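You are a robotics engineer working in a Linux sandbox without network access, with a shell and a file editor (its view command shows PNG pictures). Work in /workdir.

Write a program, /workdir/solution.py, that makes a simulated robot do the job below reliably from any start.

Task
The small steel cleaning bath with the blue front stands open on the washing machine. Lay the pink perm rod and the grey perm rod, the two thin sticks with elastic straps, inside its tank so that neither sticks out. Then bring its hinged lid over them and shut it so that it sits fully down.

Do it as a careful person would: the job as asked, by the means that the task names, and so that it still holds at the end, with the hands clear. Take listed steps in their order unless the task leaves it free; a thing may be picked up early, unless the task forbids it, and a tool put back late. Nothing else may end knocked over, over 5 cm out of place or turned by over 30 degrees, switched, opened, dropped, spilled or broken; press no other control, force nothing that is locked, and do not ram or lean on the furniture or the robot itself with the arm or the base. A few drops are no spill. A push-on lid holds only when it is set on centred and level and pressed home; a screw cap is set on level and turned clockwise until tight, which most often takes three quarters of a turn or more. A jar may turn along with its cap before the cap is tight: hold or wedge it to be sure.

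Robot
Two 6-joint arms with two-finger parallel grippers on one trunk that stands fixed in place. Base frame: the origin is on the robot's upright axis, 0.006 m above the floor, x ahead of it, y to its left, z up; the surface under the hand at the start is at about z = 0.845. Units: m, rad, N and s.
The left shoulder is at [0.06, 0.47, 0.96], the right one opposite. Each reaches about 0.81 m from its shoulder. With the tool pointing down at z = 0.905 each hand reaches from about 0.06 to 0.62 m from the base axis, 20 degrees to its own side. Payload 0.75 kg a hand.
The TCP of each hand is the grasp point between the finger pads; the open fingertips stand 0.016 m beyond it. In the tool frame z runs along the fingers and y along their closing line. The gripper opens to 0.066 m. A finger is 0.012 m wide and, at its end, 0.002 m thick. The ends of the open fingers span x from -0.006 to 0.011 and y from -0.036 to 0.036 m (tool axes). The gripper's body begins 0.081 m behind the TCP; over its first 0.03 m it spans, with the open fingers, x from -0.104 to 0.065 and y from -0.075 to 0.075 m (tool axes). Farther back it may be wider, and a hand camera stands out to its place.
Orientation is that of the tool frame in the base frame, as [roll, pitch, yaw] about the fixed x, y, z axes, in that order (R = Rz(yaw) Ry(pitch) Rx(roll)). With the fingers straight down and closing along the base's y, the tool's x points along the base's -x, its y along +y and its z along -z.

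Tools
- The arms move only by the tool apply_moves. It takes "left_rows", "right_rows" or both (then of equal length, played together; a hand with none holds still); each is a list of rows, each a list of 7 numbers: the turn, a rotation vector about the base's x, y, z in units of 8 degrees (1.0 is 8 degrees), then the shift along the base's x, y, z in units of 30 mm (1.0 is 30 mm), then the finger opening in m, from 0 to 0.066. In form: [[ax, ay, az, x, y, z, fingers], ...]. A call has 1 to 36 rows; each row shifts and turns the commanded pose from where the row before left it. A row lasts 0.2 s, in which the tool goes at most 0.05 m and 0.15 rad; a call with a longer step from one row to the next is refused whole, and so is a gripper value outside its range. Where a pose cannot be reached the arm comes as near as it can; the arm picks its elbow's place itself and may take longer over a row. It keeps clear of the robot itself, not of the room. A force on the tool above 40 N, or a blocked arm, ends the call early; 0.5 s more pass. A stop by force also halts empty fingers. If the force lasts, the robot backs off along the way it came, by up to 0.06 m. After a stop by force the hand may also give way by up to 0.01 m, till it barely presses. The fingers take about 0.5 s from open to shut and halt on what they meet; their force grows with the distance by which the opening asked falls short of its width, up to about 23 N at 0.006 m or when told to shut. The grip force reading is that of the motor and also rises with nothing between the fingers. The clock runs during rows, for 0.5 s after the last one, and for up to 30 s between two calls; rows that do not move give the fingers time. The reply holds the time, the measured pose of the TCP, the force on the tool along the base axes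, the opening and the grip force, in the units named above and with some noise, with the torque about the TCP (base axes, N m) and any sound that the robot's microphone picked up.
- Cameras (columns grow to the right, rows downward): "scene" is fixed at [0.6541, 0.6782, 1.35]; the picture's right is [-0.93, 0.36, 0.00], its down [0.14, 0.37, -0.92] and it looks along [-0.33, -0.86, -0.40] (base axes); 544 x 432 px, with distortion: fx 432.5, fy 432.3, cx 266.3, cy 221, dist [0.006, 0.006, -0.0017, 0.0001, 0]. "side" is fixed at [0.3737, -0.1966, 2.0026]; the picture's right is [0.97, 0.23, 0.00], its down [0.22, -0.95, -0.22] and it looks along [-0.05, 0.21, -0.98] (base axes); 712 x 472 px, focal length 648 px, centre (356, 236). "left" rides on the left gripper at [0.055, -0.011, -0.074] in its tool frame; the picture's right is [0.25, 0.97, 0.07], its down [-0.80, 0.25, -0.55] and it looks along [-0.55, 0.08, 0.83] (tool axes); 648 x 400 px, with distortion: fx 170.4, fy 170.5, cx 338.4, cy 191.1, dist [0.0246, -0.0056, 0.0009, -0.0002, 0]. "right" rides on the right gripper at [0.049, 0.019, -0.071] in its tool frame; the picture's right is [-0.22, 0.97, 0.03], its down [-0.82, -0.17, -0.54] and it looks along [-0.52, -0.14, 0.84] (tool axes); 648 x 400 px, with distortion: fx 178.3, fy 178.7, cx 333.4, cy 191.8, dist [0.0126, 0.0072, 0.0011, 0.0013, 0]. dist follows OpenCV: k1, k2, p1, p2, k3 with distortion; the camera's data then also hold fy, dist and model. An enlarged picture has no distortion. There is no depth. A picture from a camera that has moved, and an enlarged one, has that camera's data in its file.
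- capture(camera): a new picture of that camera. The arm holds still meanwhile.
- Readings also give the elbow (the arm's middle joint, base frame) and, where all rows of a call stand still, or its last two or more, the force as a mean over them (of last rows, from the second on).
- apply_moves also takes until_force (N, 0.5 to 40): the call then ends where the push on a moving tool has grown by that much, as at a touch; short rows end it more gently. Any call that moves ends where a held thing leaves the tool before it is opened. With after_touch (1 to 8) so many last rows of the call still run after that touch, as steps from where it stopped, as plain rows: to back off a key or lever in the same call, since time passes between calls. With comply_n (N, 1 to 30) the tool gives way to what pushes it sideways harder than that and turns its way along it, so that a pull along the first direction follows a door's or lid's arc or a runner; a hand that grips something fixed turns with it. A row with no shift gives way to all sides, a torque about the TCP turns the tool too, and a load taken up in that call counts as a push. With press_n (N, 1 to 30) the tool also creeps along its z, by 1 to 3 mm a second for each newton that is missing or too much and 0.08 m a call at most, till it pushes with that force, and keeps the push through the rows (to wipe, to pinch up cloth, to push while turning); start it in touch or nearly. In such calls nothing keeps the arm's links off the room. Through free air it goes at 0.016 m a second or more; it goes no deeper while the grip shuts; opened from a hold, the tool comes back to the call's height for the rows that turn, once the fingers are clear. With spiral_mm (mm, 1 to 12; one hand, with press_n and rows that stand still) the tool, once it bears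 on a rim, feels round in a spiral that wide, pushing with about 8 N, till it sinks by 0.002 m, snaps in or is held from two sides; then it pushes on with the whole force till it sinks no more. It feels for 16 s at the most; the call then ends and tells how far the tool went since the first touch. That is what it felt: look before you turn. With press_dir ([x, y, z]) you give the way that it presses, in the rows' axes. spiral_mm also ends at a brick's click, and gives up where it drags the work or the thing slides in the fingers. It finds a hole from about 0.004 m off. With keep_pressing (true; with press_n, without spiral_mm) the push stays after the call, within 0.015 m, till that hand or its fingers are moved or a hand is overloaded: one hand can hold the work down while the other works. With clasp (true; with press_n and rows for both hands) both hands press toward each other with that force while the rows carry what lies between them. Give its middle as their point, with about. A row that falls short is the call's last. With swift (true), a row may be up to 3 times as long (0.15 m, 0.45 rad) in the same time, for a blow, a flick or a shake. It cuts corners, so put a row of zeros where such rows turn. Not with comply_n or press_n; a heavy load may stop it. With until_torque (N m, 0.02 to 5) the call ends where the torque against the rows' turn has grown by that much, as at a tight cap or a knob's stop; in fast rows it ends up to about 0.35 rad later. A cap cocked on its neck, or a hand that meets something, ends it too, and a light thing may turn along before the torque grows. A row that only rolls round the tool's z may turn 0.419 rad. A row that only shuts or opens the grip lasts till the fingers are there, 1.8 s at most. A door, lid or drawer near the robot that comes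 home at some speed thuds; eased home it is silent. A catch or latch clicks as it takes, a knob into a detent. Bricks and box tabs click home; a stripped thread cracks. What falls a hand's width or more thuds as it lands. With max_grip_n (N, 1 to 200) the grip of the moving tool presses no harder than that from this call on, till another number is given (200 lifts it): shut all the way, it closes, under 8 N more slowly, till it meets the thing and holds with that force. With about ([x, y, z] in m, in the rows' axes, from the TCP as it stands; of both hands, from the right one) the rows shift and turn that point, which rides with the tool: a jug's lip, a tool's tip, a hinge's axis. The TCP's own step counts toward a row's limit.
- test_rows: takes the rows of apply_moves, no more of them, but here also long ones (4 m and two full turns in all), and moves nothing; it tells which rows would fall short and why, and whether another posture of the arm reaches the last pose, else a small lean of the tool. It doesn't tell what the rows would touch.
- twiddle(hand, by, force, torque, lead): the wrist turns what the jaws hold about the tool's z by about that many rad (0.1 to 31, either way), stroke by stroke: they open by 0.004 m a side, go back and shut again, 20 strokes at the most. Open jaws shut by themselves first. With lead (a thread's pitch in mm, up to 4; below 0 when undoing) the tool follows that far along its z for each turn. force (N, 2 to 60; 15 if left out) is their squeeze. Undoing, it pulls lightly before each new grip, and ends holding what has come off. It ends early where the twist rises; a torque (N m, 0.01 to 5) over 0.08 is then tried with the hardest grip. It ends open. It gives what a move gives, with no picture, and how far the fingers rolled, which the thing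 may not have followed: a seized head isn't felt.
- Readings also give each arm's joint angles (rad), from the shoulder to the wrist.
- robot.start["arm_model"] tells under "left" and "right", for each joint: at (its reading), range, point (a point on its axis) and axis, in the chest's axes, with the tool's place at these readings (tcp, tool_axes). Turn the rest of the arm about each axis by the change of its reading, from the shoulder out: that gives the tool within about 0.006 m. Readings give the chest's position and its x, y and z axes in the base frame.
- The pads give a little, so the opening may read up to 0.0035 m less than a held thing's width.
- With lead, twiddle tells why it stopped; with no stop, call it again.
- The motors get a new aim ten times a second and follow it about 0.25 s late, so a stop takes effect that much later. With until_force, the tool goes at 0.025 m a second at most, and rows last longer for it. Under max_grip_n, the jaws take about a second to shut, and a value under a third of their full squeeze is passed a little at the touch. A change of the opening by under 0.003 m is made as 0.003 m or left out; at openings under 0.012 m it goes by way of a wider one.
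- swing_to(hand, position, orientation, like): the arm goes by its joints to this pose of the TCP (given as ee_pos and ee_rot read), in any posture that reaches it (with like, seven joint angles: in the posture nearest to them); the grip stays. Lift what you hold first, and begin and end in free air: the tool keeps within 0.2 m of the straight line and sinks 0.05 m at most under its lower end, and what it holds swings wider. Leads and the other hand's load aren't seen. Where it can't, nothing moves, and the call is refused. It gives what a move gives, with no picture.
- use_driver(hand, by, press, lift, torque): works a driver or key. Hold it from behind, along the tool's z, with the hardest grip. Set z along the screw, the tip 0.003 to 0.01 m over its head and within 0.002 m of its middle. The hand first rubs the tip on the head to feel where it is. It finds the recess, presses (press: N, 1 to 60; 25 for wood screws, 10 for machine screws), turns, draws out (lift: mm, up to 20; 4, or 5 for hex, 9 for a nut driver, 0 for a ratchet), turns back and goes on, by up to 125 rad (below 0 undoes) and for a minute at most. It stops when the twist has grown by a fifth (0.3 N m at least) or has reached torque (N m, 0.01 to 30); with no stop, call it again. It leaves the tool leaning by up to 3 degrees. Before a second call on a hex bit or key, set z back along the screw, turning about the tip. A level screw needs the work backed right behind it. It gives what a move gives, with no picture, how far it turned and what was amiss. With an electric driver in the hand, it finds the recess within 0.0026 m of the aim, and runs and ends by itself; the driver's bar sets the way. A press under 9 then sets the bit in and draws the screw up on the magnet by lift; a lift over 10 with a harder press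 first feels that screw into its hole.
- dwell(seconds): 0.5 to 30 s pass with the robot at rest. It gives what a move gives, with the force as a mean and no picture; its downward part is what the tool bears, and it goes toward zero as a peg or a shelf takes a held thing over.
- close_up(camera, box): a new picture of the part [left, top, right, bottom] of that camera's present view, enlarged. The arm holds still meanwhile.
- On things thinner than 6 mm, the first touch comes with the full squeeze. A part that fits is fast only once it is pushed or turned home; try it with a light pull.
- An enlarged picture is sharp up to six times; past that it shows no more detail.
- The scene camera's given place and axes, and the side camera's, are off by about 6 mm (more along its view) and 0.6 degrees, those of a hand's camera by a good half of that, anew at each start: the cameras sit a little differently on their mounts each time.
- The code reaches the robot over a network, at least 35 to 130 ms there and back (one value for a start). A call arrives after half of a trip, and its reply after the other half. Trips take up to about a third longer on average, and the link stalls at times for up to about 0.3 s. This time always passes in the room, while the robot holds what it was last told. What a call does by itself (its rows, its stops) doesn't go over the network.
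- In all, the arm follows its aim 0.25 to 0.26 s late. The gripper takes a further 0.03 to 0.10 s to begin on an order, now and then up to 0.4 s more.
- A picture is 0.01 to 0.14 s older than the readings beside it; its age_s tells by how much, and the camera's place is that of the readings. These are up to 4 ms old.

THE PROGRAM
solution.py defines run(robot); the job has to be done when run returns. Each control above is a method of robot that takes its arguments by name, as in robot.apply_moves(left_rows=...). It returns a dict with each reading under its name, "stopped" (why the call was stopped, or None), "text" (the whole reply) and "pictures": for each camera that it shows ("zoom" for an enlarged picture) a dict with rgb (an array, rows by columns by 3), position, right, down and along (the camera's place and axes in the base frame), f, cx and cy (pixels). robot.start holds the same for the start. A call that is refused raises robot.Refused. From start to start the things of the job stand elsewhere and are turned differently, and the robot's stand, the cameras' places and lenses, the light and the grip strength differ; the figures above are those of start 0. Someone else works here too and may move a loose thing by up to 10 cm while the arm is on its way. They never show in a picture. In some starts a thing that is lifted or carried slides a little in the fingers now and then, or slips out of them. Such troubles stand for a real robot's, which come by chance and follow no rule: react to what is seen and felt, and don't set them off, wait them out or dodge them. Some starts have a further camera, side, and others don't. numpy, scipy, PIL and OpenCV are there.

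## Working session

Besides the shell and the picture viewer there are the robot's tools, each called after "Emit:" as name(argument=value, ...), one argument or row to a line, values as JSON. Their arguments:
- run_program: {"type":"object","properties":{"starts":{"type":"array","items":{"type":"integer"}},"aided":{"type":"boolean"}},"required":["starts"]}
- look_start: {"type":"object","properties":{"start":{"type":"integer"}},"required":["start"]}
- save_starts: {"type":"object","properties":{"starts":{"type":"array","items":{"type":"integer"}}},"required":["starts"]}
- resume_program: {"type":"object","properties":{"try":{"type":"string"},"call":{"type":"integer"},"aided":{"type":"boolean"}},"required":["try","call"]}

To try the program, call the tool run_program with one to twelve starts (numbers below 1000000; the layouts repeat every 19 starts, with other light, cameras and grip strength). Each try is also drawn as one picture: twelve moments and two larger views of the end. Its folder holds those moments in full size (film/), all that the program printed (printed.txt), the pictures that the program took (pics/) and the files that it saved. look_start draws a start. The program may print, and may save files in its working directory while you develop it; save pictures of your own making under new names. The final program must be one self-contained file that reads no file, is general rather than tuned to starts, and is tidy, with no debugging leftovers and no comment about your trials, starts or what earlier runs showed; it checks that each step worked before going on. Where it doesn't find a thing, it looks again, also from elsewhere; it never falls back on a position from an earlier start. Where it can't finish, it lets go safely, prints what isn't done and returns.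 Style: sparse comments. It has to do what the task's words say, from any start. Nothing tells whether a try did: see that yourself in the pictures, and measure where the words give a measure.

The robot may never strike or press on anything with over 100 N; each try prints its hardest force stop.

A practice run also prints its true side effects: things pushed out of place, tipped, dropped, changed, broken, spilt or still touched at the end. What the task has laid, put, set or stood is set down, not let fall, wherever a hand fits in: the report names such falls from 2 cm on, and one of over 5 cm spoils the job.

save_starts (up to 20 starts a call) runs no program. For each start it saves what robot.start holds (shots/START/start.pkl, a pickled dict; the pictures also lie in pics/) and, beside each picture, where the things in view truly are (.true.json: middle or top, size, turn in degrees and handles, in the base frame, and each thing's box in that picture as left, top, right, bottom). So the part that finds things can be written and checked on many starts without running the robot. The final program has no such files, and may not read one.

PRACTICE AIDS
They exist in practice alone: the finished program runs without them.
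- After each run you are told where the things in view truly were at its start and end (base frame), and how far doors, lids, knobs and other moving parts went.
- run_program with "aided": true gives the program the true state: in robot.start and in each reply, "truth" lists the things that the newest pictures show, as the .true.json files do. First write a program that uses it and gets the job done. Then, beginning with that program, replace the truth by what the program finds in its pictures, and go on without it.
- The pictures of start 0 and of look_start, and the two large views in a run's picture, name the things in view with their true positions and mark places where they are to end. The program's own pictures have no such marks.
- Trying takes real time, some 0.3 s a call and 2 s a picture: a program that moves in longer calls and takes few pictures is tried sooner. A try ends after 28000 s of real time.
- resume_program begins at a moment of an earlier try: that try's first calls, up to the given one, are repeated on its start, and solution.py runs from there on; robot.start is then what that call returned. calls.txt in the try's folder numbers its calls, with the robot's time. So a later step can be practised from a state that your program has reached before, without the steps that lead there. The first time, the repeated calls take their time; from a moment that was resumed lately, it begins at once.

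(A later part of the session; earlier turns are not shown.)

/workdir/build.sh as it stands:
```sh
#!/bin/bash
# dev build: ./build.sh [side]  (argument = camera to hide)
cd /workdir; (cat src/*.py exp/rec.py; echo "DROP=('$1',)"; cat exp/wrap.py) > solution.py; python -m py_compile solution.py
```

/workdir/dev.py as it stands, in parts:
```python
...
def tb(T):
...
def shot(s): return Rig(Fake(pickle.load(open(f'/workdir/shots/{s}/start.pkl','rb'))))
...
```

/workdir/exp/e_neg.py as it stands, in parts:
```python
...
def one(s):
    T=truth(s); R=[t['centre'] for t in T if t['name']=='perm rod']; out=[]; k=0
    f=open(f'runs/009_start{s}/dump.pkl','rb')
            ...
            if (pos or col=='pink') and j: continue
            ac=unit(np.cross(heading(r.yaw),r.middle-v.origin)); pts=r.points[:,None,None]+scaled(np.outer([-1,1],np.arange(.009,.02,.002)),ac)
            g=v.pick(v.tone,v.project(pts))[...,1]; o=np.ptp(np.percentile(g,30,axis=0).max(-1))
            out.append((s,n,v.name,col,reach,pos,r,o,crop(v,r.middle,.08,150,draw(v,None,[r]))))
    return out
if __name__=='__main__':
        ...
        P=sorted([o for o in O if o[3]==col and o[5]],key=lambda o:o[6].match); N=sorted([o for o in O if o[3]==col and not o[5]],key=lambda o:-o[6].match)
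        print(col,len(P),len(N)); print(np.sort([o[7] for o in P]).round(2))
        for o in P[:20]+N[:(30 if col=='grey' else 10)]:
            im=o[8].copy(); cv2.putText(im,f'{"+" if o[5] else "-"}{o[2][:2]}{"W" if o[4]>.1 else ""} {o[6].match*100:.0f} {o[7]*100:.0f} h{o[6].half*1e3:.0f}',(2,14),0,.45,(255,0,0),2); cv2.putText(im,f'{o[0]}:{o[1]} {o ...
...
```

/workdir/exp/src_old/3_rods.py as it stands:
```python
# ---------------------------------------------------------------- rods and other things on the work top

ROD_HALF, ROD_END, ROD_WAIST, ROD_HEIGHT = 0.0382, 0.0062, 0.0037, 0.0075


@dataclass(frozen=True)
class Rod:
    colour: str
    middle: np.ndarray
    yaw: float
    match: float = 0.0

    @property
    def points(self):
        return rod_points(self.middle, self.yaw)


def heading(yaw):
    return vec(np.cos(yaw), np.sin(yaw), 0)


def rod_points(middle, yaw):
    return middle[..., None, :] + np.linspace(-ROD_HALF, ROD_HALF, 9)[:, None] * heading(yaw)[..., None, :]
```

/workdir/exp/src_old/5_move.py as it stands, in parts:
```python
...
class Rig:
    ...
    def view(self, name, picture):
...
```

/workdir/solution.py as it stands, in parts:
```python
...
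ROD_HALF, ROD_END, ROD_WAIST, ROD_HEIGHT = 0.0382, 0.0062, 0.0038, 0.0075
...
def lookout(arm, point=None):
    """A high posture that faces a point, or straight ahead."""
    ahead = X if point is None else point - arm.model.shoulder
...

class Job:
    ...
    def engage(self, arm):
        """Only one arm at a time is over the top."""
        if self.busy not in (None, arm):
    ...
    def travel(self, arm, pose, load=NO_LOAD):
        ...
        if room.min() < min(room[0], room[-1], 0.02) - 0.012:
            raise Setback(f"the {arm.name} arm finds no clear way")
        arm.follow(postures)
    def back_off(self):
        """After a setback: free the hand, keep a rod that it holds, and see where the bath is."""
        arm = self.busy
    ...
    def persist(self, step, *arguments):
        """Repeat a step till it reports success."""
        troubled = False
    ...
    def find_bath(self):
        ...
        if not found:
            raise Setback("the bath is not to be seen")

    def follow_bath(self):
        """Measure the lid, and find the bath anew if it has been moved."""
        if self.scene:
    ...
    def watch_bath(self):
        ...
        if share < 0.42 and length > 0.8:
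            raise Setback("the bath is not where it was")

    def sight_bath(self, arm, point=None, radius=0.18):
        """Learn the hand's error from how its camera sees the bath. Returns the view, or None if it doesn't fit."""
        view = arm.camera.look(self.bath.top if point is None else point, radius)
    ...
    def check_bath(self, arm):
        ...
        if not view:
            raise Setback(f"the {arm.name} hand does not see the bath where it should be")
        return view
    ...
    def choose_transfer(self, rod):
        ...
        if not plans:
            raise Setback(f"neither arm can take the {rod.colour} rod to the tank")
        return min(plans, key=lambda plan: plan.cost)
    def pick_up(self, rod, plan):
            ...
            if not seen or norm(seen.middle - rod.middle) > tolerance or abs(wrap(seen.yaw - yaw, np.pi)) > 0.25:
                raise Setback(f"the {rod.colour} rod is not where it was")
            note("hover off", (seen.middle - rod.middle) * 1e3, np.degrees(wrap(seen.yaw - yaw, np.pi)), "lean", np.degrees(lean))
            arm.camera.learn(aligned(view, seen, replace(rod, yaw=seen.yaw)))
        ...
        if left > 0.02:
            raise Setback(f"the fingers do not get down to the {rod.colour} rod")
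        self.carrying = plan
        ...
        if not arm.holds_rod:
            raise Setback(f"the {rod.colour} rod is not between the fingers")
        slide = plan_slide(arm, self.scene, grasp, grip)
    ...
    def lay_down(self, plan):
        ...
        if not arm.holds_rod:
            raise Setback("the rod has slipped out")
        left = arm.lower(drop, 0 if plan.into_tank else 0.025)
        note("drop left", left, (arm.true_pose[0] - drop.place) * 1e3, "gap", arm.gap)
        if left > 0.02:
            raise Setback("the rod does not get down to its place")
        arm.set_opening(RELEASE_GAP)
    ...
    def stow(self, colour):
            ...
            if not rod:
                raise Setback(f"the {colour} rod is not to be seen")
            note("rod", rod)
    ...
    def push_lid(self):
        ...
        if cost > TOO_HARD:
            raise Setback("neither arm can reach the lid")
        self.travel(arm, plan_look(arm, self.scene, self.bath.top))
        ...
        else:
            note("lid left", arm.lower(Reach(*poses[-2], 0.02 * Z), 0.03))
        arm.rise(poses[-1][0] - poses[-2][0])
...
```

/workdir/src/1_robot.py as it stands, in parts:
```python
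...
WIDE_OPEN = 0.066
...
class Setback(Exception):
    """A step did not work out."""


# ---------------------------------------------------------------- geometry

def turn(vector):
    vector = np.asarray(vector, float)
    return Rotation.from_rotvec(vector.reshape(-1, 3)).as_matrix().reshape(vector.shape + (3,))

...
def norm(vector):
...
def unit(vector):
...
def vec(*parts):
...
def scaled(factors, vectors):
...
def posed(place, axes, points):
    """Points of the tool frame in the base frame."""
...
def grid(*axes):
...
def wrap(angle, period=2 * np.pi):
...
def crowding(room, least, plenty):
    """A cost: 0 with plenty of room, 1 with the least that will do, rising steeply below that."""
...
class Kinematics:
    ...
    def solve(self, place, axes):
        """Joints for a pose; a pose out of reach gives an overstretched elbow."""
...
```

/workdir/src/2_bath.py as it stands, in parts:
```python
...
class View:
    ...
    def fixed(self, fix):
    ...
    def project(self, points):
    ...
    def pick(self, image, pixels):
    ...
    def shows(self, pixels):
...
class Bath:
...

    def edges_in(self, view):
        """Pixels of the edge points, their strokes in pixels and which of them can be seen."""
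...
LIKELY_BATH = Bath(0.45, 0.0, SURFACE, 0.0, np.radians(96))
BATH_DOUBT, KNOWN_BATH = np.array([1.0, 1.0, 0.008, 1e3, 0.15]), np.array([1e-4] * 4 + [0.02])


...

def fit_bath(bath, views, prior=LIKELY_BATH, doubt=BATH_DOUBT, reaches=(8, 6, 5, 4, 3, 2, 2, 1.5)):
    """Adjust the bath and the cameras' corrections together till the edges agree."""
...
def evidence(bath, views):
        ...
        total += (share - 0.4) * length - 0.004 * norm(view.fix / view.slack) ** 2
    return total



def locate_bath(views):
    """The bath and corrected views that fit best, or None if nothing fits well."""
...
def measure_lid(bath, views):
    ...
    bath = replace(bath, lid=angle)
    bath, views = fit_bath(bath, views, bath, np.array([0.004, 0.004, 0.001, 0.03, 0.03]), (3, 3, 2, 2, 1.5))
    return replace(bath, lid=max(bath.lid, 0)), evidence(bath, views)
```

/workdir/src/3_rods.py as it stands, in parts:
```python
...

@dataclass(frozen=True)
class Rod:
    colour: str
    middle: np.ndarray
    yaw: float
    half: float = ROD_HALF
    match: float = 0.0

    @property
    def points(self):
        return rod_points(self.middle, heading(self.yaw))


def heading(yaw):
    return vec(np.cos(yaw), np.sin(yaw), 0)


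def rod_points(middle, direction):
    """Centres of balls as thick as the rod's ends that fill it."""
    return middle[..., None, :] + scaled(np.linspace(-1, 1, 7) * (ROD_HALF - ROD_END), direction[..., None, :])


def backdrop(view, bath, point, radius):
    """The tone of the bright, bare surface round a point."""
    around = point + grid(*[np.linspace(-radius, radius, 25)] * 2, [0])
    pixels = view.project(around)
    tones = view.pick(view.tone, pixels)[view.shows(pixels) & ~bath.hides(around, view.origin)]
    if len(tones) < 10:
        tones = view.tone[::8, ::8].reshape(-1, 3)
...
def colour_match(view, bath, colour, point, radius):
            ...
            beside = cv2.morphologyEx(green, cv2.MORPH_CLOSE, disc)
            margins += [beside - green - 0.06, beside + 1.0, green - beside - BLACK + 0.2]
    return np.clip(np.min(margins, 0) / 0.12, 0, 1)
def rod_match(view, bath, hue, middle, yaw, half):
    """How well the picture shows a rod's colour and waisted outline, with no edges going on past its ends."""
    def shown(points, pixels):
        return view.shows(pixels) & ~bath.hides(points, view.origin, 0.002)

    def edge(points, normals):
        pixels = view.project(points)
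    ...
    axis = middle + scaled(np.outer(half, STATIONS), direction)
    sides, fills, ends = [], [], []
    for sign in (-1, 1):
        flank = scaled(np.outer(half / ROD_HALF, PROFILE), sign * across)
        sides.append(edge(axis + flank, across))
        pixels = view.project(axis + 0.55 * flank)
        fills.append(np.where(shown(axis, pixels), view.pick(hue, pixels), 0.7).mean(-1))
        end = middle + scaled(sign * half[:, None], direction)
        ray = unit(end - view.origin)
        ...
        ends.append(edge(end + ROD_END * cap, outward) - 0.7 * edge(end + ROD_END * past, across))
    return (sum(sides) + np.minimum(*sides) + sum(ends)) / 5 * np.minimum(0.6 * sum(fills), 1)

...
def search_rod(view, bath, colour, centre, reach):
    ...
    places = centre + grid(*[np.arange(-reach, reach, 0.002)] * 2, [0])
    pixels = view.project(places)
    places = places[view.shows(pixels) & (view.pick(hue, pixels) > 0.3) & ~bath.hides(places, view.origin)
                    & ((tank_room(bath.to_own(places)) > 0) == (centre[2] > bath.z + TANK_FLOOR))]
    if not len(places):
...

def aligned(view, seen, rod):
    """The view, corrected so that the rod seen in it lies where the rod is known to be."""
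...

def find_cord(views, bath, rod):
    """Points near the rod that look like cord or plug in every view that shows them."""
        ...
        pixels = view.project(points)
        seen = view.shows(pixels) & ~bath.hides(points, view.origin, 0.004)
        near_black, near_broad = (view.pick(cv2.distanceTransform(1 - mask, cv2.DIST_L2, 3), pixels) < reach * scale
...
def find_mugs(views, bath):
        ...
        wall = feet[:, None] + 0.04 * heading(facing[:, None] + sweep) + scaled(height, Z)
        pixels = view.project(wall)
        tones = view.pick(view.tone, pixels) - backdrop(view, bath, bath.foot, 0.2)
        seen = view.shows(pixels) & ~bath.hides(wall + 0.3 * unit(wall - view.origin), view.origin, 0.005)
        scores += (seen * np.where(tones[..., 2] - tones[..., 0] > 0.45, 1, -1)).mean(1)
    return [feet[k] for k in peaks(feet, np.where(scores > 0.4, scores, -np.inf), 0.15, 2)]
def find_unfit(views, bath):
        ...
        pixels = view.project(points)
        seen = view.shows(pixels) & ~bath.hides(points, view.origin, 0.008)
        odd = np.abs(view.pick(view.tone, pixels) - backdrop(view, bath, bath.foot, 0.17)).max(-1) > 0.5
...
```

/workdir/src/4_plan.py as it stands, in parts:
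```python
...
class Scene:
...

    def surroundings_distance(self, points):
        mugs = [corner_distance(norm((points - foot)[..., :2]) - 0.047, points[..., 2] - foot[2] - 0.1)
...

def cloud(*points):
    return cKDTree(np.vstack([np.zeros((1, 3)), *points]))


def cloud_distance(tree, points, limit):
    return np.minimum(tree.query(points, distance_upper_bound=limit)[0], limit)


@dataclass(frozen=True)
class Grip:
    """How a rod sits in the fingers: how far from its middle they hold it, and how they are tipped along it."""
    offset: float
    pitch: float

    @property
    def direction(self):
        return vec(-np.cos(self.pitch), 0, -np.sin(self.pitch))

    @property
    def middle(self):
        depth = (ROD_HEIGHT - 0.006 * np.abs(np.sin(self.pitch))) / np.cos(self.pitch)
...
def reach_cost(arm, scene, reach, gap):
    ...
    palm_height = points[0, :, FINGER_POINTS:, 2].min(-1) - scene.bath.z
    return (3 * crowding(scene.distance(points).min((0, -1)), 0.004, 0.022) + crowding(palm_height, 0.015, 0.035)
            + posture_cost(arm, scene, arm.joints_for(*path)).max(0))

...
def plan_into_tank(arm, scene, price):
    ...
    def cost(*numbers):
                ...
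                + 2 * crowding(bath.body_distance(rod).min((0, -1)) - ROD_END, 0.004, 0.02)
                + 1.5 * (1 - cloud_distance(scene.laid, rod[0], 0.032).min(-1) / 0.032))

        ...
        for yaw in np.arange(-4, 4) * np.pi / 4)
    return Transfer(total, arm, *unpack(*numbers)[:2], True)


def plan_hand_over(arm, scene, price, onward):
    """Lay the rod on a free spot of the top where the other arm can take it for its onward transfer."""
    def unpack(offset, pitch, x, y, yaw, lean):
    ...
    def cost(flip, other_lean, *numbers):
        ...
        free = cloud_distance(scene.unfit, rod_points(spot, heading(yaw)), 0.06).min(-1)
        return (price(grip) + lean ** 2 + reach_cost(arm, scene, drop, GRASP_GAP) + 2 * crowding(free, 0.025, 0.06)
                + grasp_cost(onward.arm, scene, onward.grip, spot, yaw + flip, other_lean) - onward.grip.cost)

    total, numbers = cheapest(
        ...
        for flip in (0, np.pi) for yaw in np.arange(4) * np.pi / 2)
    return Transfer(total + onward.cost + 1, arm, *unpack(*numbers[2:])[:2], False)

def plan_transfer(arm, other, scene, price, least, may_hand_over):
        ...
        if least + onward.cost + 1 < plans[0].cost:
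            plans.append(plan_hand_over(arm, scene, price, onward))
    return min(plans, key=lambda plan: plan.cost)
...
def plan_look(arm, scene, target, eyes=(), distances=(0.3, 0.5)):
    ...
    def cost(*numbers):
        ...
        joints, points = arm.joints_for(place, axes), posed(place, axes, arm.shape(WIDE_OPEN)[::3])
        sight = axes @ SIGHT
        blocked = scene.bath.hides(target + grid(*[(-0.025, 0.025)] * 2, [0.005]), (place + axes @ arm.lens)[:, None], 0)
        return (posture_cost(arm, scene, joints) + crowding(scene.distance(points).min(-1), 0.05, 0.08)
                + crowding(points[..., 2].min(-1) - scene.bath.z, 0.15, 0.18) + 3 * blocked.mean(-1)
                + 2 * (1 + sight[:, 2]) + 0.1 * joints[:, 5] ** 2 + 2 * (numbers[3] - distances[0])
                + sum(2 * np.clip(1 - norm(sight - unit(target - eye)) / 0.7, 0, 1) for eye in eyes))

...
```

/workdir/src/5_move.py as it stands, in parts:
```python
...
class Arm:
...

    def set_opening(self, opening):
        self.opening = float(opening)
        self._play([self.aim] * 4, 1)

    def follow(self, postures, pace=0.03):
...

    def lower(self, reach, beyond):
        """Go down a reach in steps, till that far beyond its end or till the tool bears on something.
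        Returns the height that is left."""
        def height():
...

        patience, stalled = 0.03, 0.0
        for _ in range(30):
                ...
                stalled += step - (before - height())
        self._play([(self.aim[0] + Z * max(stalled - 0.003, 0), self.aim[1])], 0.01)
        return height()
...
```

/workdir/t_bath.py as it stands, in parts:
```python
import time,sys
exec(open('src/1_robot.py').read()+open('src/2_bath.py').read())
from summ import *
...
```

View /workdir/v/a.png

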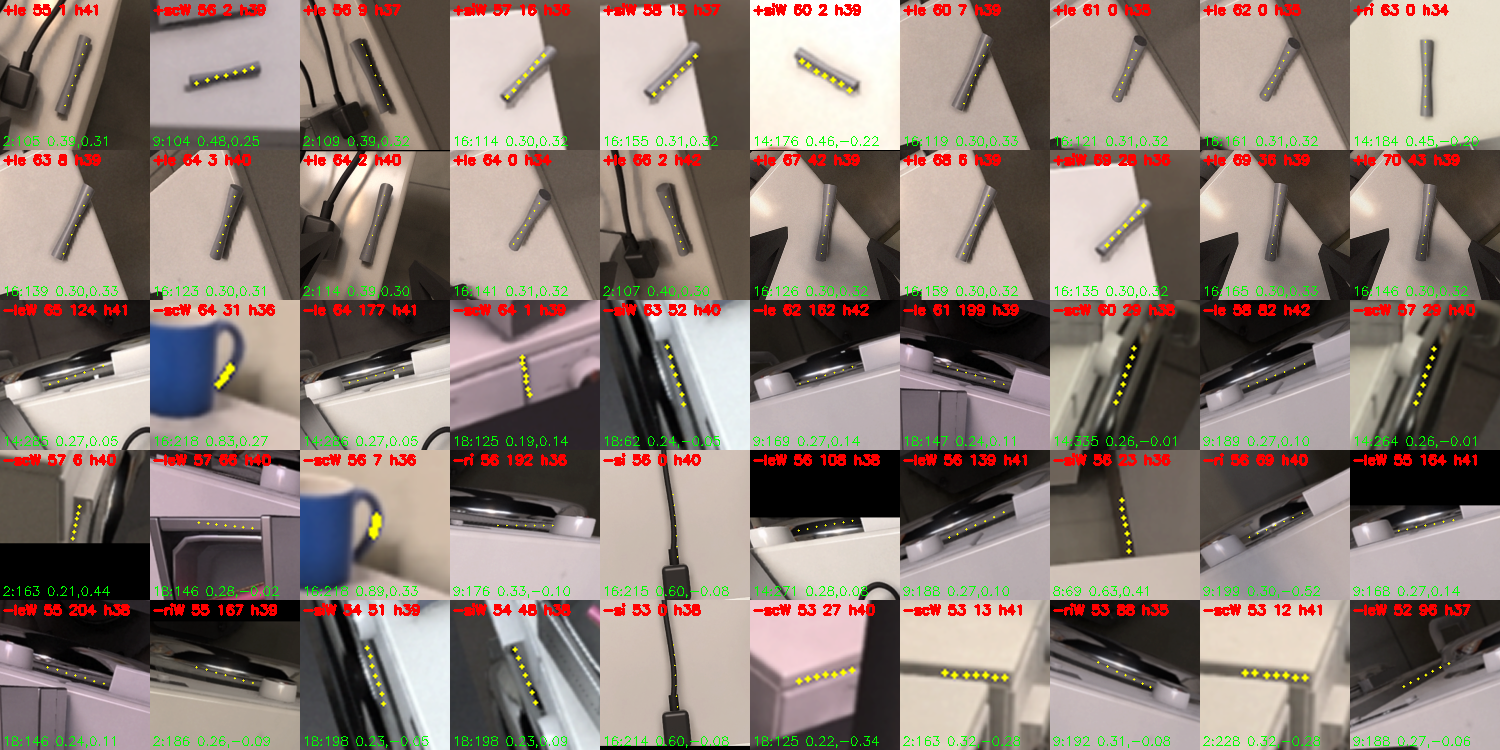

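```bash
cd /workdir && python - <<'E'
s=open('src/3_rods.py').read()
s=s.replace("green - beside - BLACK + 0.2]","green - beside - BLACK - 0.05]")
s=s.replace("np.minimum(0.6 * sum(fills), 1)","np.minimum(0.4 * (sum(fills) + np.minimum(*fills)), 1)")
s=s.replace('''def aligned(''','''def lies_on_top(view, bath, rod):
    """Whether the same surface shows on both sides of a rod, unlike beside a strip of trim below the top's edge."""
    across = unit(np.cross(heading(rod.yaw), rod.middle - view.origin))
    beside = rod.points[:, None, None] + scaled(np.outer((-1, 1), np.arange(0.009, 0.02, 0.002)), across)
    tones = (view.pick(view.tone, view.project(beside)) - backdrop(view, bath, rod.middle, 0.06))[..., 1]
    return np.ptp(np.median(tones * bath.leaves_seen(view, beside), 0).max(-1)) < 0.55


def aligned(''')
# shared visibility helper
s=s.replace('''    def shown(points, pixels):
        return view.shows(pixels) & ~bath.hides(points, view.origin, 0.002)

''','').replace("shown(points, pixels)","bath.leaves_seen(view, points)").replace('''        pixels = view.project(axis + 0.55 * flank)
        fills.append(np.where(shown(axis, pixels), view.pick(hue, pixels), 0.7).mean(-1))
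''','''        fills.append(np.where(seen, view.pick(hue, view.project(axis + 0.55 * flank)), 0.7).mean(-1))
''').replace("    sides, fills, ends = [], [], []\n","    seen = bath.leaves_seen(view, axis)\n    sides, fills, ends = [], [], []\n")
s=s.replace('''    pixels = view.project(around)
    tones = view.pick(view.tone, pixels)[view.shows(pixels) & ~bath.hides(around, view.origin)]
''','''    tones = view.pick(view.tone, view.project(around))[bath.leaves_seen(view, around)]
''')
s=s.replace('''    pixels = view.project(places)
    places = places[view.shows(pixels) & (view.pick(hue, pixels) > 0.3) & ~bath.hides(places, view.origin)
''','''    places = places[bath.leaves_seen(view, places) & (view.pick(hue, view.project(places)) > 0.3)
''')
s=s.replace("seen = view.shows(pixels) & ~bath.hides(points, view.origin, 0.004)","seen = bath.leaves_seen(view, points, 0.004)")
s=s.replace("seen = view.shows(pixels) & ~bath.hides(points, view.origin, 0.008)","seen = bath.leaves_seen(view, points, 0.008)")
s=s.replace('''        pixels = view.project(wall)
        tones = view.pick(view.tone, pixels) - backdrop(view, bath, bath.foot, 0.2)
        seen = view.shows(pixels) & ~bath.hides(wall + 0.3 * unit(wall - view.origin), view.origin, 0.005)
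''','''        tones = view.pick(view.tone, view.project(wall)) - backdrop(view, bath, bath.foot, 0.2)
        seen = bath.leaves_seen(view, wall + 0.3 * unit(wall - view.origin), 0.005)
''')
open('src/3_rods.py','w').write(s)
s=open('src/2_bath.py').read()
s=s.replace('''    def edges_in(self''','''    def leaves_seen(self, view, points, margin=0.002):
        """Whether points are in the picture, with neither the robot nor the bath before them."""
        return view.shows(view.project(points)) & ~self.hides(points, view.origin, margin)

    def edges_in(self''')
open('src/2_bath.py','w').write(s)
t=open('exp/e_neg.py').read()
a=t.index("ac=unit("); b=t.index("\n            out.append")
t=t[:a]+"o=float(lies_on_top(v,b,r))\n            if not o: r=replace(r,match=r.match/2)\n            if reach>.1 and not pos: continue"+t[b:]
t=t.replace(" print(np.sort([o[7] for o in P]).round(2))","").replace("P[:20]","P[:10]").replace("30 if col","10 if col")
open('exp/e_neg.py','w').write(t)
E
export OMP_NUM_THREADS=1 OPENBLAS_NUM_THREADS=1; time python exp/e_neg.py;  python t_rod.py $(ls shots | sort -n) > v/n.txt; grep -E -- "--|[pg][1-9]:|g0:[0-4]" v/n.txt
```

```text
pink 0 0
grey 55 151
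4 cp0:70 cg2:27 ip0:89 ig0:83 5s
6 cp1:18 cg1:44 ip0:90 ig0:93 7s
8 cp0:62 cg3:36 ip0:88 ig0:90 5s
16 cp0:60 cg---- ip0:73 ig0:60 5s
20 cp0:67 cg1:56 ip0:79 ig0:90 5s
21 cp0:76 cg1:44 ip0:58 ig0:74 6s
23 cp0:75 cg2:47 ip0:76 ig0:90 4s
26 cp0:86 cg2:46 ip0:84 ig0:72 5s
500003 cp1:19 cg0:64 ip0:79 ig0:84 5s
500012 cp0:59 cg2:54 ip0:87 ig0:90 5s
real	2m14.219s
user	3m51.420s
sys	0m1.484s
```

View /workdir/v/a.png

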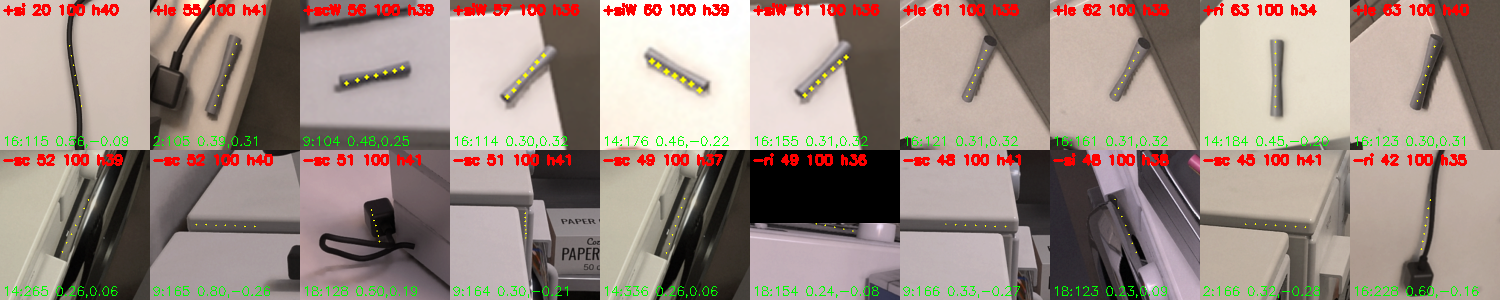

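```bash
cd /workdir && export OMP_NUM_THREADS=1; python - <<'E'
from dev import *
s=6; rig=shot(s); T=truth(s); B=tb(T)
_,v=register(B,rig.fixed_cameras[0].look(),np.array([1e-4]*5),.04); print(v.fix,[t['centre'] for t in T if t['name']=='perm rod'],B,edge_match(B,v),v.origin)
for r in search_rod(v,B,'pink',vec(.5,0,B.z+ROD_HEIGHT),.42): print(r)
print([ (t['name'],t['centre']) for t in T if 'rod' not in t['name']])
E
```

```text
[-0.01  -0.005  0.003 -0.005  0.001  0.003] [[0.46, 0.25, 0.863], [0.394, -0.228, 0.863]] Bath(x=0.387, y=0.02, z=0.8558, yaw=np.float64(-2.321287905152458), lid=np.float64(1.7453292519943295)) (np.float64(0.5083328970731852), np.float64(1.2412027156451053)) [-0.232  0.787  1.241]
Rod(colour='pink', middle=array([0.481, 0.228, 0.863]), yaw=np.float64(1.757231520755237), half=np.float64(0.035427690523794055), match=np.float64(0.7366164240961016))
Rod(colour='pink', middle=array([0.474, 0.257, 0.863]), yaw=np.float64(1.8686579887120869), half=np.float64(0.03539878544033114), match=np.float64(0.1753804368246698))
Rod(colour='pink', middle=array([0.211, 0.004, 0.863]), yaw=np.float64(2.176866306581677), half=np.float64(0.035438174707546004), match=np.float64(0.04622579544301453))
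Rod(colour='pink', middle=array([ 0.122, -0.343,  0.863]), yaw=np.float64(2.3782049613965333), half=np.float64(0.037899999999999996), match=np.float64(0.035986795798592104))
[('ultrasonic bath', [0.387, 0.02, 0.917]), ('ultrasonic bath lid', [0.443, -0.033, 1.053]), ('ultrasonic bath timer', [0.298, 0.036, 0.911]), ('ultrasonic bath cord', [0.491, -0.148, 0.872]), ('washer power button', [0.272, -0.12, 0.766]), ('washer start button', [0.272, -0.225, 0.766]), ('washer program dial', [0.263, 0.035, 0.782])]
```

```bash
cd /workdir && python - <<'E'
def sub(path,*pairs):
    s=open(path).read()
    for a,b in pairs:
        assert s.count(a)==1,(path,a,s.count(a))
        s=s.replace(a,b)
    open(path,'w').write(s)
def between(path,a,b):
    s=open(path).read(); i=s.index(a); return s[i:s.index(b,i)] if b else s[i:]

p='src/3_rods.py'
sub(p,(between(p,'def aligned(','def find_cord'),'''@dataclass(frozen=True)
class Sighting:
    view: View
    rod: Rod
    doubt: float  # how far the line of sight may miss the rod

    @property
    def ray(self):
        return unit(self.rod.middle - self.view.origin)

    def aligned(self, middle):
        """The view, shifted so that the rod in it lies at that place and has about its usual size."""
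        trust = 0.75 * (self.rod.match > 0.6 and abs(self.ray @ heading(self.rod.yaw)) < 0.6)
        origin = middle + (self.view.origin - self.rod.middle) * (ROD_HALF / self.rod.half) ** trust
        return self.view.fixed([*self.view.fix[:3], *(origin - self.view.given_origin)])


def merged(sightings):
    """The rod that fits all its sightings best."""
    rods = [sighting.rod for sighting in sightings]
    weights = [(np.eye(3) - np.outer(sighting.ray, sighting.ray))[:2, :2] / sighting.doubt ** 2 for sighting in sightings]
    place = np.linalg.solve(sum(weights), sum(weight @ rod.middle[:2] for weight, rod in zip(weights, rods)))
    steepest = min(sightings, key=lambda sighting: sighting.ray[2] * sighting.rod.match).rod
    return replace(steepest, middle=vec(*place, steepest.middle[2]), match=np.mean([rod.match for rod in rods]))


'''))

p='src/4_plan.py'
sub(p,(between(p,'@dataclass\nclass Scene','    def surroundings'),'''def cloud(*points):
    return cKDTree(np.vstack([np.zeros((1, 3)), *points]))


def cloud_distance(tree, points, limit):
    return np.minimum(tree.query(points, distance_upper_bound=limit)[0], limit)


class Scene:
    """What is known of the work top."""

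    def __init__(self, bath):
        self.bath = bath
        self.mugs = []
        self.cord = cloud()  # with its plug
        self.unfit = cloud()  # where no rod may be laid
        self.laid = cloud()  # rods in the tank
        self.failed_reaches = []

'''),('''def cloud(*points):
    return cKDTree(np.vstack([np.zeros((1, 3)), *points]))


def cloud_distance(tree, points, limit):
    return np.minimum(tree.query(points, distance_upper_bound=limit)[0], limit)


@dataclass(frozen=True)
class Grip''','''@dataclass(frozen=True)
class Grip'''),
('''    return (3 * crowding(scene.distance(points).min((0, -1)), 0.004, 0.022) + crowding(palm_height, 0.015, 0.035)
            + posture_cost(arm, scene, arm.joints_for(*path)).max(0))''','''    repeats = sum(np.exp(-(norm(reach.place - failed.place) / 0.03) ** 2 - (norm((reach.axes - failed.axes) @ Z) / 0.35) ** 2)
                  for failed in scene.failed_reaches)
    return (3 * crowding(scene.distance(points).min((0, -1)), 0.004, 0.022) + crowding(palm_height, 0.015, 0.035)
            + posture_cost(arm, scene, arm.joints_for(*path)).max(0) + 2 * repeats)'''),
("+ 1.5 * (1 - cloud_distance(scene.laid, rod[0], 0.032).min(-1) / 0.032))","+ 1 - cloud_distance(scene.laid, rod[0], 0.028).min(-1) / 0.028)"),
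('''def plan_hand_over(arm, scene, price, onward):
    """Lay the rod on a free spot of the top where the other arm can take it for its onward transfer."""''','''def plan_onto_top(arm, scene, price, onward=None):
    """Lay the rod on a free spot of the top, where the other arm can take it for an onward transfer."""'''),
('''        return (price(grip) + lean ** 2 + reach_cost(arm, scene, drop, GRASP_GAP) + 2 * crowding(free, 0.025, 0.06)
                + grasp_cost(onward.arm, scene, onward.grip, spot, yaw + flip, other_lean) - onward.grip.cost)
''','''        total = price(grip) + lean ** 2 + reach_cost(arm, scene, drop, GRASP_GAP) + 2 * crowding(free, 0.025, 0.06)
        if onward:
            total += grasp_cost(onward.arm, scene, onward.grip, spot, yaw + flip, other_lean) - onward.grip.cost
            total += onward.cost + 1
        return total
'''),("Transfer(total + onward.cost + 1, arm","Transfer(total, arm"),("plans.append(plan_hand_over(","plans.append(plan_onto_top("),
('''        sight = axes @ SIGHT
        blocked = scene.bath.hides(target + grid(*[(-0.025, 0.025)] * 2, [0.005]), (place + axes @ arm.lens)[:, None], 0)
''','''        sight, lens = axes @ SIGHT, place + axes @ arm.lens
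        blocked = scene.bath.hides(target + grid(*[(-0.025, 0.025)] * 2, [0.005]), lens[:, None], 0)
        bath_aside = np.einsum("...i,...ij", unit(scene.bath.top - lens) - sight, axes) * (1.6, 0.8, 0.8)
'''),("+ 2 * (numbers[3] - distances[0])\n","+ 2 * (numbers[3] - distances[0]) + norm(bath_aside) ** 2\n"))

p='src/5_move.py'
sub(p,('''    def set_opening(self, opening):
        self.opening = float(opening)
        self._play([self.aim] * 4, 1)
''','''    def set_opening(self, opening, sink=0.0):
        self.opening = float(opening)
        place, axes = self.aim
        self._play([(place - share * sink * Z, axes) for share in (0.7, 1, 1, 1)], 1)
'''),(between(p,"        patience, stalled = 0.03, 0.0","        self._play([(self.aim[0] + Z"),'''        stalled, patience = 0.0, 0.03
        for _ in range(30):
            before = height()
            step = min(np.clip(0.5 * (before - 0.008), 0.004, 0.018), before + beyond)
            if step < 0.001 or stalled > patience:
                break
            self.steer(reach.place + reach.lift * max(before - step, 0) / reach.lift[2] + Z * min(before - step, 0),
                       reach.axes, 0.008)
            stalled += step - (before - height())
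            if before - height() > 0.55 * step:
                stalled, patience = min(stalled, 0), press + 0.007 * (height() > 0.018)
            stalled = max(stalled, -0.004)
'''),('''    def lower(self, reach, beyond):
        """Go down a reach in steps, till that far beyond its end or till the tool bears on something.
        Returns the height that is left."""''','''    def lower(self, reach, beyond, press=0.0055):
        """Go down a reach in steps, till that far beyond its end or till the tool bears on something
        and falls behind by press. Returns the height that is left."""'''))
E
cat > src/6_job.py <<'E'
# ---------------------------------------------------------------- the job

MAX_ROUNDS, MAX_SETBACKS, SHUT = 14, 7, np.radians(1.5)
FAINT_ROD, SURE_ROD = {"pink": 0.2, "grey": 0.42}, {"pink": 0.4, "grey": 0.56}
SEARCH_SPOTS = [(0.42, 0.22), (0.62, 0.18), (0.33, 0.04), (0.45, 0.38), (0.66, 0.02), (0.66, 0.36)]
NO_LOAD = np.zeros((0, 3))


def note(*words):
    pass


def lookout(arm, point=None):
    """A high posture that faces a point, or straight ahead."""
    ahead = X if point is None else point - arm.model.shoulder
    return np.array([arm.model.sense * np.arctan2(ahead[1], ahead[0]), -0.35, 1.25, 0, 1.9, 0])


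def raise_arm(arm, point=None):
    arm.follow(np.linspace(arm.model.solve(*arm.pose), lookout(arm, point), 15), 0.04)


class Job:
    def __init__(self, robot):
        self.rig = Rig(robot)
        self.scene = None
        self.overviews = {}
        self.busy = None  # the arm that is over the top
        self.held = None  # the grip in which it holds a rod
        self.transfers = {}  # by colour, the last one begun
        self.released = set()  # colours let go inside the tank

    @property
    def bath(self):
        return self.scene.bath

    # ---- getting about

    def nearest_arm(self, point):
        return min(self.rig.arms, key=lambda arm: norm(point - arm.model.shoulder))

    def other_arm(self, arm):
        return next(other for other in self.rig.arms if other is not arm)

    def engage(self, arm):
        """Only one arm at a time is over the top."""
        if self.busy not in (None, arm):
            self.busy.follow(plan_route(self.busy, self.scene, lookout(self.busy), NO_LOAD)[0], 0.04)
            if self.busy.opening < WIDE_OPEN:
                self.busy.set_opening(WIDE_OPEN)
        self.busy = arm

    def travel(self, arm, pose, load=NO_LOAD):
        self.engage(arm)
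        postures, room = plan_route(arm, self.scene, arm.joints_for(*pose), load)
        if room.min() < min(room[0], room[-1], 0.02) - 0.012:
            raise Setback(f"the {arm.name} arm finds no clear way")
        arm.follow(postures)

    def back_off(self):
        """After a setback: free the hand, keep a rod that it holds, and see where the bath is."""
        arm = self.busy
        if arm:
            if self.held and not arm.holds_rod:
                self.held = None
                arm.set_opening(np.clip(arm.gap + 0.008, RELEASE_GAP, WIDE_OPEN))
            place, axes = arm.true_pose
            if place[2] < self.bath.z + 0.3:
                arm.rise(0.045 * (Z - axes[:, 2]))
            if not self.held:
                self.engage(None)
        self.follow_bath()

    def persist(self, step, *arguments):
        """Repeat a step till it reports success."""
        setbacks, troubled = 0, False
        for _ in range(MAX_ROUNDS):
            try:
                if troubled:
                    self.back_off()
                troubled = False
                if setbacks >= MAX_SETBACKS:
                    break
                if step(*arguments):
                    return True
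            except (Setback, self.rig.robot.Refused) as setback:
                print("Setback:", setback)
                note("SETBACK", setback)
                setbacks, troubled = setbacks + getattr(setback, "weight", 1), True
        return False

    # ---- the bath

    def find_bath(self):
        views = [camera.look() for camera in self.rig.fixed_cameras]
        found = locate_bath(views)
        for arm in self.rig.arms:
            if not found and self.busy in (None, arm):
                raise_arm(arm, LIKELY_BATH.top)
                views.append(arm.camera.look(LIKELY_BATH.top, 0.3))
                raise_arm(arm)
                found = locate_bath(views)
        if not found:
            raise NotFound("the bath is not to be seen")
        bath, views = found
        note("bath", bath, [edge_match(bath, view) for view in views])
        self.scene, self.overviews = Scene(bath), {}
        for camera, view in zip(self.rig.fixed_cameras, views):
            camera.learn(view)
        self.map_top(*views)

    def follow_bath(self):
        """Measure the lid, and find the bath anew if it has been moved."""
        if self.scene:
            bath, support = measure_lid(self.bath, [camera.look(self.bath.top, 0.2) for camera in self.rig.fixed_cameras])
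            note("follow", bath, support)
            if support > 0.15:
                self.scene.bath = bath
                return
        self.find_bath()

    def watch_bath(self):
        view = self.rig.fixed_cameras[-1].look(self.bath.top, 0.3)
        bath, (view,) = fit_bath(self.bath, [view], self.bath, SAME_BATH, (3, 3, 2, 2))
        share, length = edge_match(bath, view)
        note("watch", share, length)
        if share < 0.42 and length > 0.8:
            raise Setback("the bath is not where it was")

    def sight_bath(self, arm, point=None, radius=0.18):
        """Learn the hand's error from how its camera sees the bath. Returns the view, or None if it doesn't fit."""
        view = arm.camera.look(self.bath.top if point is None else point, radius)
        bath, view = register(self.bath, view, KNOWN_BATH)
        share, length = edge_match(bath, view)
        note("register", arm.name, share, length, np.degrees(view.fix[:3]), view.fix[3:] * 1e3)
        if (share - 0.47) * length < 0.09:
            return None
        arm.camera.learn(view)
        return view

    def check_bath(self, arm, radius=0.18):
        view = self.sight_bath(arm, radius=radius)
        if not view:
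            raise Setback(f"the {arm.name} hand does not see the bath where it should be")
        return view

    def map_top(self, *views):
        self.overviews.update({view.camera.name: view for view in views})
        views = list(self.overviews.values())
        self.scene.mugs = find_mugs(views, self.bath)
        self.scene.unfit = cloud(find_unfit(views, self.bath) + ROD_HEIGHT * Z)
        note("mugs", self.scene.mugs)

    def survey(self):
        if not self.scene:
            for arm in self.rig.arms:
                raise_arm(arm)
            self.find_bath()
        for arm in self.rig.arms:
            self.travel(arm, plan_look(arm, self.scene, self.bath.top, distances=(0.34, 0.5)))
            self.map_top(self.check_bath(arm, 0.28))
        return True

    # ---- finding the rods

    def search_views(self):
        self.engage(None)
        for camera in reversed(self.rig.fixed_cameras):
            view = camera.look()
            self.map_top(view)
            yield view, vec(0.5, 0, self.bath.z + ROD_HEIGHT), 0.45
        for (x, y), side in itertools.product(SEARCH_SPOTS, (1, -1)):
            spot = vec(x, side * y, self.bath.z + ROD_HEIGHT)
            arm = self.nearest_arm(spot)
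            self.travel(arm, plan_look(arm, self.scene, spot, distances=(0.42, 0.55)))
            yield arm.camera.look(spot, 0.2), spot, 0.25

    def sight_rod(self, camera, rod, radius=0.14, reach=0.075):
        """Look closely for a rod near where it should be."""
        view = camera.look(rod.middle, radius)
        for seen in search_rod(view, self.bath, rod.colour, rod.middle, reach):
            note("spot", camera.name, seen)
            if seen.match < FAINT_ROD[rod.colour]:
                break
            if rod.colour == "pink" or lies_on_top(view, self.bath, seen):
                return Sighting(view, seen, 0.018 if camera.arm else 0.006)
        return None

    def sight_rod_again(self, rod, earlier):
        """Look at a rod with the nearer hand, from another side than in the earlier sightings."""
        arm = self.nearest_arm(rod.middle)
        self.travel(arm, plan_look(arm, self.scene, rod.middle, earlier))
        overview = self.sight_bath(arm, (rod.middle + self.bath.top) / 2, 0.3)
        if overview:
            self.map_top(overview)
        sighting = self.sight_rod(arm.camera, rod)
        if not sighting or abs(wrap(sighting.rod.yaw - rod.yaw, np.pi)) > 0.4:
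            return None
        return replace(sighting, doubt=0.008) if overview else sighting

    def find_rod(self, colour):
        """Two sightings that agree on where the rod lies."""
        doubtful = []
        for view, centre, reach in self.search_views():
            firsts = []
            for guess in search_rod(view, self.bath, colour, centre, reach):
                if guess.match > FAINT_ROD[colour] and not any(first.rod.match > 0.7 for first in firsts):
                    firsts += filter(None, [self.sight_rod(view.camera, guess, reach=0.03)])
            for first in sorted(firsts, key=lambda sighting: -sighting.rod.match)[:2]:
                second = self.sight_rod_again(first.rod, [view.origin] if view.camera.arm else [])
                if second and merged([first, second]).match > SURE_ROD[colour]:
                    return [first, second]
                if second and colour not in self.released:
                    doubtful.append([first, second])
        return max(doubtful, key=lambda pair: merged(pair).match, default=None)

    def map_cord(self, sightings):
        """Map the cord round a rod, from up to two more sides where it is near."""
        rod, eyes = merged(sightings), [sighting.view.origin for sighting in sightings]
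        while True:
            self.scene.cord = cloud(find_cord([sighting.aligned(rod.middle) for sighting in sightings], self.bath, rod))
            note("cord", self.scene.cord.n, cloud_distance(self.scene.cord, rod.points, 1).min())
            if len(eyes) == 4 or norm((self.scene.cord.data - rod.middle)[:, :2]).min() > 0.07:
                return
            sightings = [*sightings, *filter(None, [self.sight_rod_again(rod, eyes)])]
            eyes.append(self.busy.lens_pose[0])

    def tank_views(self, spot):
        if self.busy:
            yield self.sight_bath(self.busy)
        eyes = []
        for arm in sorted(self.rig.arms * 2, key=lambda arm: arm is not self.busy):
            self.travel(arm, plan_look(arm, self.scene, spot, eyes, (0.24, 0.45)))
            view = self.check_bath(arm)
            eyes.append(view.origin)
            yield view

    def see_in_tank(self, colour):
        """Whether the rod is seen afloat with both ends within the tank's walls."""
        middle = self.bath.foot + FLOAT_LEVEL * Z
        spot = vec(*self.transfers[colour].middle[:2], middle[2])
        for view in filter(None, self.tank_views((spot + middle) / 2)):
            for centre, reach in ((spot, 0.02), (middle, 0.07)):
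                for rod in search_rod(view, self.bath, colour, centre, reach):
                    note("in tank", rod, spot)
                    if rod.match > 0.44 and tank_room(self.bath.to_own(rod.points)).min() > 0:
                        self.scene.laid = cloud(rod.points)
                        return True
        return False

    # ---- moving the rods

    def plan_transfer(self, colour, arm, price, least):
        handed_over = colour in self.transfers and not self.transfers[colour].into_tank and not self.held
        plan = plan_transfer(arm, self.other_arm(arm), self.scene, price, least, not handed_over)
        note("plan", arm.name, least, plan.cost, plan.grip, plan.into_tank, self.scene.distance(posed(*plan.drop.path(4), arm.shape(RELEASE_GAP))).min())
        return plan

    def choose_transfer(self, rod):
        plans = []
        for arm in self.rig.arms:
            if norm((rod.middle - arm.model.shoulder)[:2]) < 0.78:
                price, least = grip_prices(arm, self.scene, rod)
                if least < TOO_HARD:
                    plans.append(self.plan_transfer(rod.colour, arm, price, least))
        plans = [plan for plan in plans if plan.cost < TOO_HARD]
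        if not plans:
            raise Setback(f"neither arm can take the {rod.colour} rod to the tank")
        return min(plans, key=lambda plan: plan.cost)

    def line_up(self, arm, rod, grip):
        """Bring the hand over the rod by its own camera, and return the reach down to it."""
        _, yaw, lean = plan_grasp(arm, self.scene, rod, grip)
        grasp = reach_for(grip, rod.middle, yaw, lean)
        self.travel(arm, grasp.hover)
        for tolerance in (0.04, 0.018, 0.012):
            arm.settle(*grasp.hover, 0.004)
            sighting = self.sight_rod(arm.camera, rod, 0.085, 0.04)
            miss = norm(sighting.rod.middle - rod.middle) if sighting else np.inf
            if miss > tolerance or abs(wrap(sighting.rod.yaw - yaw, np.pi)) > 0.25:
                raise Setback(f"the {rod.colour} rod is not where it was")
            note("hover off", (sighting.rod.middle - rod.middle) * 1e3, np.degrees(wrap(sighting.rod.yaw - yaw, np.pi)), "lean", np.degrees(lean), "fix", sighting.aligned(rod.middle).fix[3:] * 1e3)
            arm.camera.learn(sighting.aligned(rod.middle))
            yaw += wrap(sighting.rod.yaw - yaw, np.pi)
            grasp = reach_for(grip, rod.middle, yaw, lean)
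            if miss < 0.006:
                break
        return grasp

    def pick_up(self, rod, arm, grip):
        grasp = self.line_up(arm, rod, grip)
        self.watch_bath()
        self.scene.failed_reaches.append(grasp)
        arm.set_opening(GRASP_GAP)
        tip_drop = abs(grasp.axes[2, 1]) * GRASP_GAP / 2  # of the lower fingertip, when the hand leans
        left = arm.lower(grasp, 0.018 - tip_drop) - tip_drop
        note("touch", left)
        if left > 0.022:
            raise Setback(f"the fingers do not get down to the {rod.colour} rod")
        self.held = grip
        arm.set_opening(0, 0.7 * tip_drop)
        note("gap", arm.gap)
        if not arm.holds_rod:
            raise Setback(f"the {rod.colour} rod is not between the fingers")
        self.scene.failed_reaches.pop()
        slide = plan_slide(arm, self.scene, grasp, grip)
        if slide.any():
            note("slide", slide)
            arm.rise(slide + 0.004 * Z)
        arm.rise(1.3 * grasp.lift)

    def lay_down(self, plan):
        arm, drop = plan.arm, plan.drop
        if plan.into_tank:
            postures, room = plan_route(arm, self.scene, arm.joints_for(*drop.hover), plan.grip.points)
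            arm.follow(postures[:max([1, *np.flatnonzero(room > 0.03)]) + 1])
            self.sight_bath(arm)
            self.watch_bath()
        self.travel(arm, drop.hover, plan.grip.points)
        arm.settle(*drop.hover, 0.004)
        self.scene.failed_reaches.append(drop)
        if plan.into_tank:
            self.check_bath(arm)
        if not arm.holds_rod:
            raise Setback("the rod has slipped out")
        left = arm.lower(drop, 0 if plan.into_tank else 0.025)
        note("drop left", left, (arm.true_pose[0] - drop.place) * 1e3, "gap", arm.gap)
        if left > 0.02:
            raise Setback("the rod does not get down to its place")
        self.scene.failed_reaches.pop()
        arm.set_opening(RELEASE_GAP)
        self.held = None
        arm.rise(drop.lift)
        arm.set_opening(WIDE_OPEN)

    def stow(self, colour):
        """Bring a rod one move nearer to lying in the tank, and tell whether it does."""
        if self.held:
            plan = self.plan_transfer(colour, self.busy, self.held.change_cost, 0)
        elif colour in self.transfers and self.transfers[colour].into_tank and self.see_in_tank(colour):
            return True
        elif sightings := self.find_rod(colour):
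            self.released.discard(colour)
            self.map_cord(sightings)
            note("rod", merged(sightings))
            plan = self.choose_transfer(merged(sightings))
            self.pick_up(merged(sightings), plan.arm, plan.grip)
        elif colour in self.released:
            print(f"The {colour} rod was let go inside the tank. It can't be made out there, but lies nowhere else.")
            return True
        else:
            raise NotFound(f"the {colour} rod is not to be seen")
        self.transfers[colour] = plan
        self.lay_down(plan)
        if plan.into_tank:
            self.released.add(colour)
        return False

    def clear_hands(self):
        """Set down what is still held and take the arms away."""
        if self.held:
            self.lay_down(plan_onto_top(self.busy, self.scene, self.held.change_cost))
        self.engage(None)
        return True

    # ---- the lid

    def push_lid(self):
        """Push the lid part of the way, or home, and tell whether it is seen to be fully down."""
        end = 0.8 if self.bath.lid > 1.2 else 0
        cost, arm, poses = cheapest(plan_stroke(arm, self.scene, end) for arm in self.rig.arms)
        note("stroke", arm.name, cost)
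        if cost > TOO_HARD:
            raise Setback("neither arm can reach the lid")
        self.travel(arm, plan_look(arm, self.scene, self.bath.top))
        self.check_bath(arm)
        arm.set_opening(0)
        self.travel(arm, poses[0])
        arm.settle(*poses[0], 0.004)
        self.watch_bath()
        for pose in poses[1:-2]:
            arm.steer(*pose)
        if end:
            arm.steer(*poses[-2])
        else:
            note("lid left", arm.lower(Reach(*poses[-2], 0.02 * Z), 0.03, 0.01))
        arm.rise(poses[-1][0] - poses[-2][0])
        self.scene.bath = replace(self.bath, lid=end)
        self.engage(None)
        self.follow_bath()
        return end == 0 and self.bath.lid < SHUT


def run(robot):
    job = Job(robot)
    outside = ["pink", "grey"]
    if job.persist(job.survey):
        for colour in ("pink", "grey"):
            if job.persist(job.stow, colour):
                outside.remove(colour)
            elif not job.persist(job.clear_hands):
                break
        if not outside and not job.persist(job.stow, "pink"):  # it has to be there still
            outside.append("pink")
    shut = not outside and job.persist(job.push_lid)
    if not job.persist(job.clear_hands):
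        print("Not done: the hands are not clear.")
    for colour in outside:
        print(f"Not done: the {colour} rod is not in the tank.")
    print("Both rods lie in the tank and the lid is shut." if shut else "Not done: the lid is not fully shut.")
E
python - <<'E'
p='/workdir/src/1_robot.py'; s=open(p).read()
s=s.replace('''    """A step did not work out."""
''','''    """A step did not work out."""
    weight = 1


class NotFound(Setback):
    """A whole search was in vain."""
    weight = 4
''');open(p,'w').write(s)
p='/workdir/src/2_bath.py'; s=open(p).read()
s=s.replace('''BATH_DOUBT, KNOWN_BATH = np.array([1.0, 1.0, 0.008, 1e3, 0.15]), np.array([1e-4] * 4 + [0.02])
''','''ANY_BATH = np.array([1.0, 1.0, 0.008, 1e3, 0.15])  # doubt in x, y, z, yaw and lid
SAME_BATH = np.array([0.004, 0.004, 0.001, 0.03, 0.04])
KNOWN_BATH = np.array([1e-4, 1e-4, 1e-4, 1e-4, 0.02])
''').replace("doubt=BATH_DOUBT","doubt=ANY_BATH").replace("np.array([0.004, 0.004, 0.001, 0.03, 0.03])","SAME_BATH").replace("    return total\n\n\n\n","    return total\n\n\n")
open(p,'w').write(s)
E
cd /workdir; ./build.sh; python -m pyflakes solution.py 2>&1 | head; rm -f runs/009_start{2,9,18}/rec.pkl
```

```text
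python3.13: No module named pyflakes
```

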